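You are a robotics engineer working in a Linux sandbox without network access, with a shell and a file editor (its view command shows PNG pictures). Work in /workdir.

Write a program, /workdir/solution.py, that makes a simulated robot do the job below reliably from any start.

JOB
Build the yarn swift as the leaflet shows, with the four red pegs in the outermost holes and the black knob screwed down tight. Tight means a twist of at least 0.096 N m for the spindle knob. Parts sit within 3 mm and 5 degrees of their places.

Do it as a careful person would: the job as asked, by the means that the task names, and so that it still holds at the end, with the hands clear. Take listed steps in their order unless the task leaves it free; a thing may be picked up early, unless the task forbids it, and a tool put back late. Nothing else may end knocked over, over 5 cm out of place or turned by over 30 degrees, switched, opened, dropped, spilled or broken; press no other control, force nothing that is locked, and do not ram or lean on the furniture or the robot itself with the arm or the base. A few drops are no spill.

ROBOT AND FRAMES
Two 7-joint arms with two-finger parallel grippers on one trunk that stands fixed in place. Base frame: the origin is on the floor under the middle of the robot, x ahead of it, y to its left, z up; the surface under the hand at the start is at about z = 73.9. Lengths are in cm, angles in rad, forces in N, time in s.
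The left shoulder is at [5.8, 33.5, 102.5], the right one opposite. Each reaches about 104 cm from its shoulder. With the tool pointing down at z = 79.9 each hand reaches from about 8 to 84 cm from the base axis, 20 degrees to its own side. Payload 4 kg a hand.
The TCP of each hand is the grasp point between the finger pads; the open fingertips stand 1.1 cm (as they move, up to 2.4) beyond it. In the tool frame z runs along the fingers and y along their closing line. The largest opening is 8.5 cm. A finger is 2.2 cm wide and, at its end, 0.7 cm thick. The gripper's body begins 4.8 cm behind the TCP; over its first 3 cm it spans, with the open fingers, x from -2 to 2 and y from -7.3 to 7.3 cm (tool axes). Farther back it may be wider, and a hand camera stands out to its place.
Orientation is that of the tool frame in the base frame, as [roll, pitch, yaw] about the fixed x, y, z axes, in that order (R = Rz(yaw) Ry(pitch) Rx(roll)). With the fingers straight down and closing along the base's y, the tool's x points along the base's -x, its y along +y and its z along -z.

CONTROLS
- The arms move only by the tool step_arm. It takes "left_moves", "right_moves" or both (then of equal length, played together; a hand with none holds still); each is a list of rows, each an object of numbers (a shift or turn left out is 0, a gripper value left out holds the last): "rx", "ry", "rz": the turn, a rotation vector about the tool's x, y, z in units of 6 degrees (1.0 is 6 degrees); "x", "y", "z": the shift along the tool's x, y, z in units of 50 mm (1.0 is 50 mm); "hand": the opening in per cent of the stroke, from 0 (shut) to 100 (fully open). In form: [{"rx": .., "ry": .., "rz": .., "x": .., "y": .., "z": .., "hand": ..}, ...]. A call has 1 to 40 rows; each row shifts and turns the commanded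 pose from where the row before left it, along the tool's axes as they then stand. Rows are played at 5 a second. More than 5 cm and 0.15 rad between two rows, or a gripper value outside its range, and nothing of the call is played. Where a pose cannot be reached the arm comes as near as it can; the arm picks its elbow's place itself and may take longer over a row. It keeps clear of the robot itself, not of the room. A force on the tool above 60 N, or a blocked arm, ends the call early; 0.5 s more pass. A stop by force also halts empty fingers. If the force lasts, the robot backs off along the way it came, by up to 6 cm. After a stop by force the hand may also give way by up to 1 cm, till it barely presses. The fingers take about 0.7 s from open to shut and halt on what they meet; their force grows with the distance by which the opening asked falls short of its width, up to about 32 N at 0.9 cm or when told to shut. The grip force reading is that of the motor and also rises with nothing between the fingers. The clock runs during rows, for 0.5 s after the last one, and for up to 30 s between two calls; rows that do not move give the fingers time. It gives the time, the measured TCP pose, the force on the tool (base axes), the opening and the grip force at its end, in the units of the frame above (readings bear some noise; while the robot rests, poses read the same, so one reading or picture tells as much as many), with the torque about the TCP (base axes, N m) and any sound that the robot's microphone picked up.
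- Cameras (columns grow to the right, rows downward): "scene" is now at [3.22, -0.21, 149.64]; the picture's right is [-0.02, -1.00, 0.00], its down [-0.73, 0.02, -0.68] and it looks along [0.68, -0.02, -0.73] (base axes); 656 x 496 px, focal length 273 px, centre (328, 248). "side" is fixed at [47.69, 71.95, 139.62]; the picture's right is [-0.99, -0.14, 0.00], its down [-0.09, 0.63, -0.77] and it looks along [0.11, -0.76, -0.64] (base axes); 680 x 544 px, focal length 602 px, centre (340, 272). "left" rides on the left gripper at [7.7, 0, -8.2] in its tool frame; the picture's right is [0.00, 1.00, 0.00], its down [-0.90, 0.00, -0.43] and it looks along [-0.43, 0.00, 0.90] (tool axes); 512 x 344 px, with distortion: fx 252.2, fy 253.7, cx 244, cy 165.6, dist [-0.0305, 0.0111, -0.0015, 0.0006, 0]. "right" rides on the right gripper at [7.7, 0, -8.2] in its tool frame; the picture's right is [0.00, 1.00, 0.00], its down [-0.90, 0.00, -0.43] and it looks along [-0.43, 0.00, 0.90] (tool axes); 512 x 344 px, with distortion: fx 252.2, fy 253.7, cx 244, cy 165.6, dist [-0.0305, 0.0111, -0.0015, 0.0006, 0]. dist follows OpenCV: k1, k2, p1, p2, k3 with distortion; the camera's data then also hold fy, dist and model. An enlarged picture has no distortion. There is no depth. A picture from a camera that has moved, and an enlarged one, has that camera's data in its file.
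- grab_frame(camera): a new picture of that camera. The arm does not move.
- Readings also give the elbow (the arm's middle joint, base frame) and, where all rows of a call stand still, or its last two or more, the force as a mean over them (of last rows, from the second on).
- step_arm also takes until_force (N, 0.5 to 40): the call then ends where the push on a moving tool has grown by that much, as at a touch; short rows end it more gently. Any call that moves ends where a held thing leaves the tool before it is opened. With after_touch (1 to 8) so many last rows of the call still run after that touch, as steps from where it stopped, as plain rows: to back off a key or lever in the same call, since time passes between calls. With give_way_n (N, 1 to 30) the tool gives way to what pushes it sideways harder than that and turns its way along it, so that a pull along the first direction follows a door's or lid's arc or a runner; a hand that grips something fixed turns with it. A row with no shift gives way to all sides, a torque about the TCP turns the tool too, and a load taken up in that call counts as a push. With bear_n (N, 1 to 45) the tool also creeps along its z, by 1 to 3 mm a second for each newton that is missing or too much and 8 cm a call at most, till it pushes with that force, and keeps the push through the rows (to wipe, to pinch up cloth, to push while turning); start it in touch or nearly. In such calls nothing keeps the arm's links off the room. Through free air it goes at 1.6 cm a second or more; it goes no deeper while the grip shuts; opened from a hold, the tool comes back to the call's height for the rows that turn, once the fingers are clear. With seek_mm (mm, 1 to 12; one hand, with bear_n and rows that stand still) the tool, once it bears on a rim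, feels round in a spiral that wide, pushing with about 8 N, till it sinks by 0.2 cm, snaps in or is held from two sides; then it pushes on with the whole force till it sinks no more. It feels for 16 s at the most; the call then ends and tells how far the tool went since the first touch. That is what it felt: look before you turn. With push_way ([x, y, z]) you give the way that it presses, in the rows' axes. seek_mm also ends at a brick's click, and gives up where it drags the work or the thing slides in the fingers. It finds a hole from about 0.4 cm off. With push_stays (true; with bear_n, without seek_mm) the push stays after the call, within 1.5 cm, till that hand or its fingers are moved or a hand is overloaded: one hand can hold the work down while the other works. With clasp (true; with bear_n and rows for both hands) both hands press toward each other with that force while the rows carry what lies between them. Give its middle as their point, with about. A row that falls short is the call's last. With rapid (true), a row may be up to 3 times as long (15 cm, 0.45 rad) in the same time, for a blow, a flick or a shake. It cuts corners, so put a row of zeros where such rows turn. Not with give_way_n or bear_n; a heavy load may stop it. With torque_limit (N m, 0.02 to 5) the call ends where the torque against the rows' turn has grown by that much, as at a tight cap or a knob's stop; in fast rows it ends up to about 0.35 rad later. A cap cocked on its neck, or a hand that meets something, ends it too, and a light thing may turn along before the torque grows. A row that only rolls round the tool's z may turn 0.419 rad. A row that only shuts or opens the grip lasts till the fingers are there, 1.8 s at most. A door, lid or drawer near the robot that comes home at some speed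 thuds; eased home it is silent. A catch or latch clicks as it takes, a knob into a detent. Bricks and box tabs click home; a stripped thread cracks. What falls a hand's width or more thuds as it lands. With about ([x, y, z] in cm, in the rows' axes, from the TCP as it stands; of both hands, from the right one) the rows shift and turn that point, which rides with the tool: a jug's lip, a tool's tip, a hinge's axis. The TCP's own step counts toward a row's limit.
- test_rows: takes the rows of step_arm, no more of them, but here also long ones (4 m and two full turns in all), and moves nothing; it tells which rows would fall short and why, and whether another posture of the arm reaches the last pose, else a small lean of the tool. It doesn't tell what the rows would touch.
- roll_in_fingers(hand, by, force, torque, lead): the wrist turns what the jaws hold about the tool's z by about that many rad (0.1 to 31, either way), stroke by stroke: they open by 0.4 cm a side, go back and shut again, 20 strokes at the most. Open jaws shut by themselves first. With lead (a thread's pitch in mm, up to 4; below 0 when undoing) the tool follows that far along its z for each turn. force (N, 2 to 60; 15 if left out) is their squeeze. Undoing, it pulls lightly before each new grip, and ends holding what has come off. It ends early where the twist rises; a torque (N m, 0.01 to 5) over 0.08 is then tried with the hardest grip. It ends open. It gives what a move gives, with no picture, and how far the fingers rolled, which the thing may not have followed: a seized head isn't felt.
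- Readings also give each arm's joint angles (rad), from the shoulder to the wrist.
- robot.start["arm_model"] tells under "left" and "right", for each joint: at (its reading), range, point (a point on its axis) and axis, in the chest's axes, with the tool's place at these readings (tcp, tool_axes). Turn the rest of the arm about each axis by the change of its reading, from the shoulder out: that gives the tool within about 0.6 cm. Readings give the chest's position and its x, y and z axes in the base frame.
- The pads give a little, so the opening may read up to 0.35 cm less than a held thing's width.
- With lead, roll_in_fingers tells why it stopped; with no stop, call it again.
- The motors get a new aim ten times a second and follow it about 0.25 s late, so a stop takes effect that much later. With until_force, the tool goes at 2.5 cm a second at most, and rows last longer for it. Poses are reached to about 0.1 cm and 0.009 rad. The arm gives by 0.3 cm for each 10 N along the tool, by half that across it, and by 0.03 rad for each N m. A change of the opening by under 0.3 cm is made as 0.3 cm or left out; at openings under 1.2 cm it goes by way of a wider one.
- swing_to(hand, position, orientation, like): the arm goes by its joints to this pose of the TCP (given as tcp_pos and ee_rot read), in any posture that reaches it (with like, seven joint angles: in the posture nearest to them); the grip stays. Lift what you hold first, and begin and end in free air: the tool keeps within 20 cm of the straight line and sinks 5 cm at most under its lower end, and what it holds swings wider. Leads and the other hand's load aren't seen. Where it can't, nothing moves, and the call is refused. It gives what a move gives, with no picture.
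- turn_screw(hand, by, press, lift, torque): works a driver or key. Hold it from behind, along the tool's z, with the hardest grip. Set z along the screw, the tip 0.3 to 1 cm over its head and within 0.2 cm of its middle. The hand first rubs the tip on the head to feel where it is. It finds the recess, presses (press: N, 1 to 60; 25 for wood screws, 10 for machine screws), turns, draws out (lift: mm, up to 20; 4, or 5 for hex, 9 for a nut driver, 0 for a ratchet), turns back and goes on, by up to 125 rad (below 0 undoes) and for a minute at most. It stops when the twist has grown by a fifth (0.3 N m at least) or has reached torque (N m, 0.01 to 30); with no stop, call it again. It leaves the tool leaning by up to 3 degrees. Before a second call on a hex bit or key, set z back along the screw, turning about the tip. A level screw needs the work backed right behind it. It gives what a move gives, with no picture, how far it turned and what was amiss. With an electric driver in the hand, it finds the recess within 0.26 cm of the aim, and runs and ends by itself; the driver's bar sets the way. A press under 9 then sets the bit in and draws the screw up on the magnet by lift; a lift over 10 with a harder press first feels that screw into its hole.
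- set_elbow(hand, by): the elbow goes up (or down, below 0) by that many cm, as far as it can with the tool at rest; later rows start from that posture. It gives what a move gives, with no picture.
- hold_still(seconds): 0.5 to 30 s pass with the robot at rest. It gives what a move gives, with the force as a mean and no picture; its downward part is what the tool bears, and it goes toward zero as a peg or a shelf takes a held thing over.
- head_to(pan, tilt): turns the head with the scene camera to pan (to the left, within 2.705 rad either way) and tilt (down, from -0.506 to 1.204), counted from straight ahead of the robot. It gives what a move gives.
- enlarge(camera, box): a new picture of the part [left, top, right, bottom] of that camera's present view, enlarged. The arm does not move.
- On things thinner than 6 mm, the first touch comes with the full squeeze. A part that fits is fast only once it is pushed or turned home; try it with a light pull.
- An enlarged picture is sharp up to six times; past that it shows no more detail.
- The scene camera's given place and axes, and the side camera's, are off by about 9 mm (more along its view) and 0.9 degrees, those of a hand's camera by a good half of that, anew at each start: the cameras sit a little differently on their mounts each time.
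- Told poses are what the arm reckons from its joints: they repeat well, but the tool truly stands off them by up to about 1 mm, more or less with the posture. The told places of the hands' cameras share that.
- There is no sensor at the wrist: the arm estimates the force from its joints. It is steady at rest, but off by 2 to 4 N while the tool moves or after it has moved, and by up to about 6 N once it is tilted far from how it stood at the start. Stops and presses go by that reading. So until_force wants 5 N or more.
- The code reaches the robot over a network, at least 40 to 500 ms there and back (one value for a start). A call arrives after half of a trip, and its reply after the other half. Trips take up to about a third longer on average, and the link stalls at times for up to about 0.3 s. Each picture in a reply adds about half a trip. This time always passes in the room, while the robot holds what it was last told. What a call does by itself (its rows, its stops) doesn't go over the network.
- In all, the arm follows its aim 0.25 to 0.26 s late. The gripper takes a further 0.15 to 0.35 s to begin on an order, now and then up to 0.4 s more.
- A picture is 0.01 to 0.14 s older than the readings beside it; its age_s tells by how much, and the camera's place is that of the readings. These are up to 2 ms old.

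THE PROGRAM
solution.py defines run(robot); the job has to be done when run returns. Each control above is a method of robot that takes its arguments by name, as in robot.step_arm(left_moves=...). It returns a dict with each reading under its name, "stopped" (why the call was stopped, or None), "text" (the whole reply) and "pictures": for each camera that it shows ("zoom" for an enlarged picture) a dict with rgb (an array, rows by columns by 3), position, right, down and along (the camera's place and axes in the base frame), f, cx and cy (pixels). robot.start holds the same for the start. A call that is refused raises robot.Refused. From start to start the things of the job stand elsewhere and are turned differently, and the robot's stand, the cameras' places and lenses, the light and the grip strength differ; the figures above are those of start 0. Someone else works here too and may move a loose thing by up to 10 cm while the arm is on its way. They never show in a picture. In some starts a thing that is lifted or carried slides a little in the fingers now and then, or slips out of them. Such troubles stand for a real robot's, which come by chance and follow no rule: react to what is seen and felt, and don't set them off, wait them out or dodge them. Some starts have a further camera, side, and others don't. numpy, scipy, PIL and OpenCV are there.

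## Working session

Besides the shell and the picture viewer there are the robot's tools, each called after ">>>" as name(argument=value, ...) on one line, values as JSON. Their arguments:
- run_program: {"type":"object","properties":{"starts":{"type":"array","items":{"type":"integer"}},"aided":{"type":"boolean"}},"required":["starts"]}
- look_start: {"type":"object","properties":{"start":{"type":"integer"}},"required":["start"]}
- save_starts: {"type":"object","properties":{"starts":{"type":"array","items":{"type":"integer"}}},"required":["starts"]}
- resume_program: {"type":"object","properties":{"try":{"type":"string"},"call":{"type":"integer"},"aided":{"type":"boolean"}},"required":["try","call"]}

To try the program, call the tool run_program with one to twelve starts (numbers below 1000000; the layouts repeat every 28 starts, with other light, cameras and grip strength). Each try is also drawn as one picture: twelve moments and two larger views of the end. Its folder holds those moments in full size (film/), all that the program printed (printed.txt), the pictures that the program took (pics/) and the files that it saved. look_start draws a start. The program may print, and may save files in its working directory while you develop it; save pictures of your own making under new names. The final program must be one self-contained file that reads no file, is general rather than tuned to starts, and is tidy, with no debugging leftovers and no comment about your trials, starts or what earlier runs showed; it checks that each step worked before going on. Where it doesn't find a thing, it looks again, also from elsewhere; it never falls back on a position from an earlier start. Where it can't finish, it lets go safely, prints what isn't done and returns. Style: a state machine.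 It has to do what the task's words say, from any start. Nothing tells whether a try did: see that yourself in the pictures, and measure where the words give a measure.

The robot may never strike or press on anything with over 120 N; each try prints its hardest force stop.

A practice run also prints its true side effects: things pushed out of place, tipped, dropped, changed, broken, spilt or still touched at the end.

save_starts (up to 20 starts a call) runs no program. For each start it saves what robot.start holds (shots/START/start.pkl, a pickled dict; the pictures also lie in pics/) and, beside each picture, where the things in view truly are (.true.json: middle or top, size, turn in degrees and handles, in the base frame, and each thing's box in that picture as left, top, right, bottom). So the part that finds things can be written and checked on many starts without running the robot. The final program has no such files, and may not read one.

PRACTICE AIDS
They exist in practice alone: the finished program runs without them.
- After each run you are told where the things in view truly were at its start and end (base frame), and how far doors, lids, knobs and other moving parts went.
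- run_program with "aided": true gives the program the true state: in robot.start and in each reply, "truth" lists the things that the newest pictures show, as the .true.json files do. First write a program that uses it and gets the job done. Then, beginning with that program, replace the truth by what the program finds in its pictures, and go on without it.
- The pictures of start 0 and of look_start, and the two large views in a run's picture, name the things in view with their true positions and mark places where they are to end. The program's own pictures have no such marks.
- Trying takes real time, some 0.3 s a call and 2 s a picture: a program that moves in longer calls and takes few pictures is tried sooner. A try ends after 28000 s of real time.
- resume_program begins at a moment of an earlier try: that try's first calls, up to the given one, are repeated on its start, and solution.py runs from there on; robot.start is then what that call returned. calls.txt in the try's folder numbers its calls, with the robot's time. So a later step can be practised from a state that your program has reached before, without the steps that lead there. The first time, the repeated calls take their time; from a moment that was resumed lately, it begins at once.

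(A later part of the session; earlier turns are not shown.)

```bash
cd /workdir; awk '/LINE_UP peg/{f=1} f' runs/023_start0/trace.txt | cut -c1-150 | head -210
```

```text
[392] t=677.5 LINE_UP peg 1 left
   placing [66.33 -7.07 83.67] h-6 l-15
   [401] #145 __init__ r pale q0.98 moved [ 0.11 -0.01 -0.03] err [ 0.04  0.2  -0.06] tilt 0.2/0 dyaw 0.6
   watcher 38 cm, 10 deg
   [404] #146 measure l peg q0.87 moved [-0.02  0.05  0.02] err [-0.05  0.09 -0.05] tilt 0.3/0
   [404] #147 measure l pale q1.00 moved [-0.09 -0.1   0.1 ] err [-0.05  0.1   0.04] tilt 0.2/0 dyaw 0.3
   [407] #149 way [ 0.06 -0.06 -1.27] tcpz 86.07 pressed 0.01 tip [-0.2 -0.1] q[0.98 0.95]
   [410] #151 way [-0.01  0.02 -0.41] tcpz 85.18 pressed -0.01 tip [0.1 0.2] q[0.98 0.82]
[410] t=700.7 INSERT peg 1 left
   [413] #153 follow r peg q0.73 moved [ 0.   -0.    0.02] err [-0.04  0.09  0.04] tilt 0.3/0
   [413] #153 way [-0.    0.03 -0.32] tcpz 85.07 pressed -0.01 tip [0.1 0.2] q[0.99 0.73]
   [416] #155 way [-0.    0.04 -0.19] tcpz 85.00 pressed -0.01 tip [0.  0.2] q[0.98 0.8 ]
   [419] #157 way [-0.    0.01 -0.05] tcpz 84.89 pressed -0.01 tip [-0.1  0.2] q[0.99 1.  ]
   [422] #159 way [-0.01  0.02  0.06] tcpz 84.79 pressed -0.01 tip [-0.2  0.2] q[0.99 0.99]
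   [425] #161 way [-0.    0.02  0.17] tcpz 84.69 pressed -0.01 tip [0.1 0.2] q[0.99 0.95]
   [428] #163 way [-0.01  0.02  0.26] tcpz 84.56 pressed -0.01 tip [-0.   0.2] q[0.99 0.94]
   [431] #165 way [-0.01  0.02  0.37] tcpz 84.47 pressed -0.01 tip [-0.1  0.2] q[0.98 0.89]
[431] t=714.8 SEAT peg 1 left
   [434] #167 way [-0.    0.03  0.57] tcpz 84.26 pressed -0.01 tip [0.4 0.3] q[0.99 0.94]
   [437] #169 way [0.03 0.01 0.78] tcpz 84.06 pressed -0.01 tip [0.4 0.3] q[0.99 1.  ]
   [440] #171 way [0.04 0.01 0.97] tcpz 83.86 pressed -0.01 tip [0.6 0.3] q[0.99 0.9 ]
   [443] #173 follow r peg q0.00 moved [ 0.01 -0.   -0.05] err [-0.02  0.08  0.02] tilt 0.4/0
   [443] #173 way [0.05 0.02 1.05] tcpz 83.78 pressed -0.01 tip [0.6 0.3] q[0.99 0.  ]
   [446] #175 follow r peg q0.00 moved [0. 0. 0.] err [-0.02  0.1   0.06] tilt 0.7/0
   [446] #175 way [0.04 0.03 1.16] tcpz 83.67 pressed -0.01 tip [0.6 0.3] q[0.99 0.  ]
   [449] #177 follow r peg q0.00 moved [0. 0. 0.] err [-0.03  0.09  0.07] tilt 0.7/0
   [449] #177 way [0.04 0.02 1.18] tcpz 83.58 pressed 0.07 tip [0.6 0.3] q[0.99 0.  ]
[450] t=728.4 VERIFY peg 1 left
   [454] #178 __init__ r pale q0.98 moved [ 0.12  0.03 -0.04] err [ 0.06  0.23 -0.07] tilt 0.3/0 dyaw 0.6
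   watcher 38 cm, 10 deg
   [455] #179 height_of r peg q0.94 moved [ 0.01 -0.01  0.07] err [ 0.21  0.2  -0.09] tilt 0.3/0
   => height over seat 0.07
[455] t=730.2 SURVEY peg 1 left
   [462] #181 find_cross s pale q0.99 moved [-0.   -0.13  0.07] err [-0.07  0.07  0.04] tilt 0.3/0 dyaw 0.1
   [464] #183 confirm s peg q0.93 moved [ 0.03  0.02 -0.04] err [ 0.55  0.32 -0.56] tilt 0.0/0
   [466] #185 confirm s peg q0.86 moved [ 0.02  0.   -0.01] err [ 0.68  0.29 -0.57] tilt 0.0/0
[466] t=744.0 CHOOSE peg 1 left
[466] t=744.0 FETCH peg 2 left
   grasp left [68.62 27.57 78.99] h25 l-15
   [471] #186 sight l peg q0.88 moved [-0.64 -0.21  0.52] err [-0.12  0.1   0.  ] tilt 0.0/0
   grasp left [67.98 27.38 79.51] h15 l-15
   [476] #187 sight l peg q0.90 moved [ 0.01 -0.02 -0.04] err [-0.11  0.08 -0.04] tilt 0.0/0
[478] t=766.0 LINE_UP peg 2 left
   placing [56.31 29.82 83.6 ] h14 l-15
   [487] #188 __init__ r pale q0.99 moved [ 0.1  -0.21 -0.  ] err [ 0.04  0.   -0.03] tilt 0.3/0 dyaw 0.4
   watcher 38 cm, -10 deg
   [490] #189 measure l peg q0.85 moved [-0.03  0.02  0.03] err [-0.1   0.01 -0.03] tilt 0.2/0
   [490] #190 measure l pale q1.00 moved [-0.17  0.04 -0.04] err [-0.13  0.04 -0.07] tilt 0.3/0 dyaw 0.3
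   [493] #192 way [ 0.02 -0.   -1.23] tcpz 86.09 pressed 0.00 tip [0.1 0.2] q[0.98 0.93]
   [496] #194 way [ 0.02 -0.08 -0.37] tcpz 85.23 pressed 0.00 tip [ 0.  -0.3] q[0.98 0.96]
   [499] #196 way [ 0.04  0.03 -0.37] tcpz 85.22 pressed 0.00 tip [-0.1 -0.3] q[0.98 0.92]
   [502] #198 way [-0.09  0.05 -0.36] tcpz 85.21 pressed 0.01 tip [-0.5 -0.2] q[0.99 0.96]
   [505] #200 way [-0.    0.01 -0.37] tcpz 85.19 pressed 0.01 tip [-0.6 -0.2] q[0.99 0.94]
[505] t=793.6 INSERT peg 2 left
   [508] #202 way [ 0.03  0.01 -0.24] tcpz 85.11 pressed 0.01 tip [-0.5 -0.3] q[0.99 0.92]
   [511] #204 way [ 0.03  0.01 -0.17] tcpz 84.98 pressed 0.01 tip [-0.5 -0.2] q[0.98 0.82]
   [514] #206 way [ 0.03 -0.01 -0.06] tcpz 84.88 pressed 0.01 tip [-0.5 -0.2] q[0.99 0.94]
   [517] #208 way [0.04 0.01 0.04] tcpz 84.78 pressed 0.01 tip [-0.3 -0.2] q[0.99 0.99]
   [520] #210 way [0.03 0.01 0.15] tcpz 84.66 pressed 0.01 tip [-0.3 -0.2] q[0.99 0.99]
   [523] #212 way [0.01 0.   0.25] tcpz 84.57 pressed 0.01 tip [-0.2 -0.2] q[0.99 0.97]
   [526] #214 way [0.01 0.01 0.35] tcpz 84.47 pressed 0.02 tip [-0.2 -0.2] q[0.99 0.95]
[526] t=807.6 SEAT peg 2 left
   [529] #216 way [ 0.   -0.01  0.54] tcpz 84.29 pressed 0.02 tip [-0.3 -0.2] q[0.98 0.96]
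   [532] #218 way [-0.01 -0.    0.74] tcpz 84.08 pressed 0.02 tip [-0.6 -0.2] q[0.99 0.96]
   [535] #220 way [-0.02 -0.07  0.94] tcpz 83.86 pressed 0.03 tip [-0.8 -0.2] q[1.   0.98]
   [538] #222 way [-0.    0.01  1.04] tcpz 83.76 pressed 0.04 tip [-1.  -0.2] q[0.99 0.9 ]
   [541] #224 way [-0.02  0.01  1.2 ] tcpz 83.65 pressed 0.03 tip [-1.  -0.2] q[0.99 0.96]
[542] t=819.8 VERIFY peg 2 left
   [546] #225 __init__ r pale q0.98 moved [ 0.11 -0.2  -0.02] err [ 0.04  0.01 -0.04] tilt 0.2/0 dyaw 0.4
   watcher 38 cm, -10 deg
   [547] #226 height_of r peg q1.00 moved [ 0.01  0.01 -0.23] err [ 0.1  -0.06 -0.21] tilt 0.1/0
   => height over seat -0.23
[547] t=821.7 SURVEY peg 2 left
   [554] #228 find_cross s pale q0.99 moved [-0.01 -0.14  0.08] err [-0.07  0.07  0.05] tilt 0.3/0 dyaw 0.1
   [558] #232 confirm s peg q0.85 moved [ 0.02  0.   -0.01] err [ 0.68  0.29 -0.57] tilt 0.0/0
[558] t=834.2 CHOOSE peg 2 left
[558] t=834.2 FETCH peg 3 left
   grasp left [74.19 26.89 79.21] h25 l-15
   [564] #233 sight l peg q0.91 moved [-0.53 -0.15  0.2 ] err [-0.15 -0.03 -0.09] tilt 0.0/0
   grasp left [73.66 26.74 79.42] h26 l-15
   [569] #234 sight l peg q0.90 moved [-0.01 -0.02  0.02] err [-0.15 -0.05 -0.06] tilt 0.0/0
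[571] t=855.5 LINE_UP peg 3 left
   placing [79.74 16.4  83.63] h13 l-15
   [581] #235 __init__ r dark q0.88 moved [ 0.05 -0.09  0.  ] err [-0.01  0.02 -0.02] tilt 0.2/0 dyaw 0.2
   watcher 45 cm, -10 deg
   [584] #236 measure l peg q0.88 moved [ 0.03 -0.08  0.04] err [-0.09  0.03 -0.08] tilt 0.5/0
   [584] #237 measure l dark q0.95 moved [-0.08 -0.04 -0.05] err [-0.09 -0.02 -0.07] tilt 0.2/0 dyaw 0.4
   [587] #239 way [ 0.08  0.1  -1.22] tcpz 86.00 pressed -0.02 tip [-0.8  0.1] q[0.94 0.97]
   [590] #241 way [-0.03 -0.06 -0.32] tcpz 85.10 pressed -0.01 tip [-0.1  0.1] q[0.96 0.89]
   [593] #243 way [-0.02  0.04 -0.35] tcpz 85.11 pressed -0.02 tip [0.3 0.7] q[0.97 0.84]
   [596] #245 way [ 0.   -0.01 -0.34] tcpz 85.10 pressed -0.02 tip [0.9 0.2] q[0.97 0.87]
[596] t=881.6 INSERT peg 3 left
   [599] #247 way [ 0.01  0.01 -0.23] tcpz 84.99 pressed -0.02 tip [0.8 0.2] q[0.97 0.86]
   [602] #249 way [ 0.01  0.02 -0.12] tcpz 84.89 pressed -0.02 tip [0.8 0.2] q[0.97 0.96]
   [605] #251 way [ 0.01  0.02 -0.01] tcpz 84.78 pressed -0.02 tip [0.9 0.2] q[0.98 0.96]
   [608] #253 way [0.01 0.04 0.1 ] tcpz 84.67 pressed -0.02 tip [0.8 0.2] q[0.97 0.96]
   [611] #255 way [0.01 0.02 0.19] tcpz 84.58 pressed -0.02 tip [0.9 0.3] q[0.97 0.95]
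   [614] #257 way [0.01 0.   0.29] tcpz 84.48 pressed -0.02 tip [0.9 0.2] q[0.97 0.98]
   [617] #259 way [0.01 0.01 0.4 ] tcpz 84.39 pressed -0.02 tip [0.8 0.3] q[0.97 0.96]
[617] t=895.6 SEAT peg 3 left
   [620] #261 way [0.02 0.01 0.59] tcpz 84.20 pressed -0.02 tip [1.  0.3] q[0.97 0.96]
   [623] #263 way [0.03 0.02 0.79] tcpz 83.98 pressed -0.02 tip [1.2 0.3] q[0.97 0.98]
   [626] #265 way [0.04 0.03 1.  ] tcpz 83.77 pressed -0.02 tip [1.  0.3] q[0.98 0.99]
   [629] #267 way [0.04 0.02 1.1 ] tcpz 83.67 pressed -0.02 tip [0.9 0.3] q[0.98 0.99]
   [632] #269 way [0.05 0.03 1.19] tcpz 83.55 pressed -0.01 tip [1.1 0.3] q[0.97 0.98]
   [633] step_arm t=907.5  ['heard: thud'] [79.57, 16.34, 83.54] [-3.9, -0.3, 0.4] 2.73
[633] t=907.5 VERIFY peg 3 left
   [634] step_arm t=909.4  ['heard: thud, thud'] [79.65, 16.31, 92.18] [-4.0, -0.7, -0.6] 2.73
   [637] #270 __init__ r dark q0.84 moved [ 0.11 -0.09  0.  ] err [ 0.05  0.12 -0.03] tilt 0.6/0 dyaw -0.3
   watcher 45 cm, -11 deg
   [638] #271 height_of r peg q0.96 moved [0.05 0.   0.08] err [ 0.11  0.13 -0.01] tilt 0.4/0
   => height over seat 0.08
[638] t=909.4 SURVEY peg 3 left
   [645] #273 find_cross s pale q1.00 moved [ 0.04 -0.14  0.09] err [-0.03  0.07  0.06] tilt 0.2/0 dyaw -0.2
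   [646] #274 confirm s peg q0.19 moved [-0.8   0.4  -0.86] err [-5.71 -1.05  6.83] tilt 0.0/90
   [647] #275 confirm s peg q0.26 moved [-0.22 -0.46 -0.41] err [-17.95  -3.     3.68] tilt 0.0/0
   [649] #277 confirm s peg q0.86 moved [ 0.01  0.   -0.01] err [ 0.68  0.29 -0.57] tilt 0.0/0
   [655] #287 identify l peg q0.98 moved [-0.73 -0.35  0.13] err [-0.08  0.1   0.1 ] tilt 91.7/90
   [656] #288 identify l peg q0.95 moved [ 0.6  -0.63  0.  ] err [-0.02  0.04 -0.12] tilt 0.0/0
[656] t=932.0 CHOOSE peg 3 left
[656] t=932.0 FETCH peg 2 left
   grasp left [74.39 32.5  79.38] h21 l-15
   [661] #289 sight l peg q0.91 moved [-0.19 -0.09 -0.11] err [-0.21 -0.05 -0.23] tilt 0.0/0
[663] t=947.0 LINE_UP peg 2 left
   placing [56.79 29.94 83.69] h24 l-15
   [673] #290 __init__ r pale q0.95 moved [ 0.14 -0.22  0.04] err [ 0.07 -0.01  0.01] tilt 0.4/0 dyaw -0.1
   watcher 38 cm, 0 deg
   [676] #291 measure l peg q0.90 moved [0.05 0.04 0.17] err [-0.16  0.   -0.08] tilt 0.6/0
   [676] #292 measure l pale q0.94 moved [-0.15  0.06 -0.04] err [-0.07  0.06 -0.03] tilt 0.4/0 dyaw -0.1
   [679] #294 way [ 0.03  0.01 -1.31] tcpz 85.99 pressed 0.01 tip [-0.6  0. ] q[0.97 0.88]
   [682] #296 way [ 0.03 -0.03 -0.37] tcpz 85.00 pressed 0.01 tip [-0.1 -0.1] q[0.98 0.75]
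   [685] #298 follow r peg q0.70 moved [0.03 0.01 0.02] err [-0.1  -0.01  0.13] tilt 0.7/1
   [685] #298 way [ 0.01  0.   -0.37] tcpz 84.99 pressed -0.00 tip [-0.4  0.5] q[0.98 0.7 ]
[685] t=973.4 INSERT peg 2 left
   [688] #300 follow r peg q0.72 moved [ 0.02  0.01 -0.01] err [-0.08  0.02  0.12] tilt 1.2/1
   [688] #300 way [ 0.    0.03 -0.26] tcpz 84.89 pressed -0.00 tip [-1.   0.6] q[0.98 0.72]
   [691] #302 way [-0.   -0.   -0.09] tcpz 84.81 pressed -0.00 tip [-0.8  0.6] q[0.98 0.84]
   [694] #304 way [0.   0.02 0.02] tcpz 84.68 pressed -0.00 tip [-0.7  0.5] q[0.97 0.89]
   [697] #306 way [0.   0.02 0.12] tcpz 84.63 pressed -0.00 tip [-0.7  0.6] q[0.97 0.84]
   [700] #308 way [-0.01  0.02  0.22] tcpz 84.49 pressed -0.00 tip [-0.9  0.6] q[0.97 0.82]
   [703] #310 way [-0.01  0.02  0.32] tcpz 84.39 pressed -0.00 tip [-0.9  0.6] q[0.98 0.88]
[703] t=985.4 SEAT peg 2 left
   [706] #312 way [ 0.02 -0.    0.53] tcpz 84.17 pressed 0.00 tip [-0.8  0.6] q[0.97 0.91]
   [709] #314 way [0.03 0.02 0.68] tcpz 84.04 pressed 0.00 tip [-0.2  0.6] q[0.98 0.89]
   [712] #316 way [0.04 0.01 0.89] tcpz 83.82 pressed 0.00 tip [-0.4  0.6] q[0.97 0.9 ]
   [715] #318 follow r peg q0.00 moved [0. 0. 0.] err [-0.11 -0.    0.06] tilt 0.7/1
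   [715] #318 way [0.01 0.01 1.09] tcpz 83.62 pressed 0.00 tip [-0.4  0.6] q[0.97 0.  ]
   [718] #320 follow r peg q0.00 moved [0. 0. 0.] err [-0.11  0.02  0.05] tilt 0.7/1
   [718] #320 way [0.01 0.03 1.2 ] tcpz 83.51 pressed 0.01 tip [-0.4  0.6] q[0.97 0.  ]
[719] t=997.1 VERIFY peg 2 left
   [724] #321 __init__ r pale q0.94 moved [ 0.13 -0.21  0.03] err [0.07 0.   0.  ] tilt 0.5/0 dyaw -0.1
   watcher 38 cm, -0 deg
   [725] #322 height_of r peg q0.97 moved [-0.01  0.01 -0.27] err [ 0.   -0.02 -0.2 ] tilt 0.3/0
   => height over seat -0.27
[725] t=1000.4 SURVEY peg 2 left
   [732] #324 find_cross s pale q0.99 moved [ 0.03 -0.14  0.1 ] err [-0.03  0.07  0.07] tilt 0.3/0 dyaw -0.2
   [736] #328 confirm s peg q0.14 moved [-0.7  -0.01 -0.11] err [17.57  2.99 -4.68] tilt 0.0/0
   [740] #329 identify l peg q0.77 moved [-0.43  0.98  0.04] err [ 3.18  1.79 -4.29] tilt 0.0/1
   [740] #330 identify l peg q0.85 moved [-0.3   0.97 -0.93] err [-0.59 -0.25  0.88] tilt 0.0/1
[740] t=1020.9 CHOOSE peg 2 left
[740] t=1020.9 FETCH peg 1 left
   grasp left [79.39 15.37 83.97] h44 l-22
   [746] #331 sight l peg q0.92 moved [ 0.71  0.43 -0.12] err [0.13 0.18 0.76] tilt 0.0/1
   grasp left [80.13 15.91 83.86] h-7 l-15
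   [750] #332 sight l peg q0.55 moved [-0.13 -0.11 -0.21] err [-0.01  0.07  0.55] tilt 0.0/1
fetch: the peg 1 is not where it was
[750] t=1031.8 RECOVER peg 1 left
[751] t=1034.7 SURVEY peg 1 left
   [756] #334 find_cross s pale q0.99 moved [ 0.03 -0.14  0.1 ] err [-0.03  0.07  0.07] tilt 0.3/0 dyaw -0.2
   [763] #338 identify l peg q0.82 moved [-0.64  0.78 -0.05] err [ 3.23  1.81 -4.38] tilt 0.0/1
   [763] #339 identify l peg q0.84 moved [-0.55  0.77 -0.93] err [-0.6  -0.26  0.89] tilt 0.0/1
[763] t=1048.2 CHOOSE peg 1 left
[763] t=1048.2 FETCH peg 1 left
   grasp left [79.37 15.37 83.97] h44 l-22
   [767] #340 sight l peg q0.92 moved [ 0.73  0.45 -0.09] err [0.13 0.19 0.8 ] tilt 0.0/1
   grasp left [80.13 15.91 83.9 ] h3 l-15
   [771] #341 sight l peg q0.72 moved [ 0.07 -0.14 -0.17] err [0.2  0.05 0.63] tilt 0.0/1
[773] t=1063.2 LINE_UP peg 1 left
   placing [65.76 -7.14 83.55] h24 l-15
   [782] #342 __init__ r pale q0.96 moved [ 0.14  0.02 -0.01] err [ 0.08  0.23 -0.03] tilt 0.0/0 dyaw -0.0
   watcher 38 cm, 0 deg
   [785] #343 measure l peg q0.81 moved [-0.26  0.07 -0.64] err [-0.1   0.06 -0.03] tilt 1.3/1
   [785] #344 measure l pale q1.00 moved [-0.08 -0.15  0.05] err [0.   0.08 0.01] tilt 0.0/0 dyaw -0.2
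   [788] #346 way [-0.03 -0.03 -1.24] tcpz 86.70 pressed -0.01 tip [-0.7 -0.5] q[0.98 0.92]
   [791] #348 way [ 0.06 -0.02 -0.33] tcpz 85.79 pressed -0.01 tip [ 0.8 -0.3] q[0.98 0.87]
   [794] #350 way [ 0.02  0.   -0.4 ] tcpz 85.80 pressed -0.01 tip [0.3 0.1] q[0.97 0.87]
[794] t=1087.6 INSERT peg 1 left
   [797] #352 way [ 0.02  0.03 -0.27] tcpz 85.72 pressed -0.01 tip [0.3 0.1] q[0.97 0.88]
   [800] #354 way [ 0.02  0.02 -0.12] tcpz 85.62 pressed -0.01 tip [0.3 0.1] q[0.96 0.93]
   [803] #356 way [ 0.03  0.   -0.01] tcpz 85.50 pressed -0.01 tip [0.3 0.1] q[0.97 0.91]
   [806] #358 way [0.03 0.02 0.09] tcpz 85.38 pressed -0.01 tip [0.3 0.1] q[0.98 0.97]
   [809] #360 way [0.03 0.01 0.19] tcpz 85.28 pressed -0.01 tip [0.3 0.1] q[0.96 0.93]
   [812] #362 way [0.03 0.01 0.3 ] tcpz 85.18 pressed -0.01 tip [0.3 0.1] q[0.97 0.92]
   [815] #364 way [0.03 0.01 0.4 ] tcpz 85.08 pressed -0.01 tip [0.1 0.1] q[0.98 0.89]
[815] t=1101.8 SEAT peg 1 left
   [818] #366 way [0.03 0.01 0.6 ] tcpz 84.88 pressed -0.01 tip [0.1 0.1] q[0.98 0.98]
   [821] #368 way [ 0.02 -0.    0.8 ] tcpz 84.70 pressed -0.01 tip [0.  0.1] q[0.99 0.98]
   [824] #370 way [ 0.03 -0.    1.  ] tcpz 84.47 pressed -0.01 tip [0.1 0.1] q[0.98 0.95]
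   [827] #372 way [0.03 0.01 1.07] tcpz 84.36 pressed -0.01 tip [0.1 0.1] q[0.99 0.98]
   [830] #374 way [0.03 0.01 1.13] tcpz 84.29 pressed -0.01 tip [0.1 0.1] q[0.98 0.99]
   [833] #376 way [ 0.03 -0.    1.12] tcpz 84.19 pressed 0.07 tip [0.2 0.1] q[0.98 0.99]
[834] t=1115.6 VERIFY peg 1 left
   [838] #377 __init__ r pale q0.96 moved [ 0.14  0.02 -0.01] err [ 0.07  0.23 -0.04] tilt 0.1/0 dyaw -0.1
   watcher 38 cm, -0 deg
   [839] #378 height_of r peg q0.92 moved [ 0.03 -0.    0.34] err [0.11 0.17 0.27] tilt 0.2/0
   => height over seat 0.34
verify: the peg 1 is not seated
[839] t=1117.5 RECOVER peg 1 left
[842] t=1126.4 SURVEY peg 1 left
   [847] #380 find_cross s pale q0.99 moved [ 0.04 -0.14  0.09] err [-0.03  0.07  0.06] tilt 0.2/0 dyaw -0.3
```

```bash
cd /workdir && ls && wc -l src/*
```

```text
__pycache__
dev
pics
runs
shots
solution.py
src
start0
  114 src/a_geom.py
  225 src/b_parts.py
  188 src/c_fit.py
   44 src/d_calib.py
  217 src/e_find.py
  142 src/f_arm.py
  134 src/g_plan.py
  150 src/h_scene.py
  463 src/i_job.py
 1677 total
```

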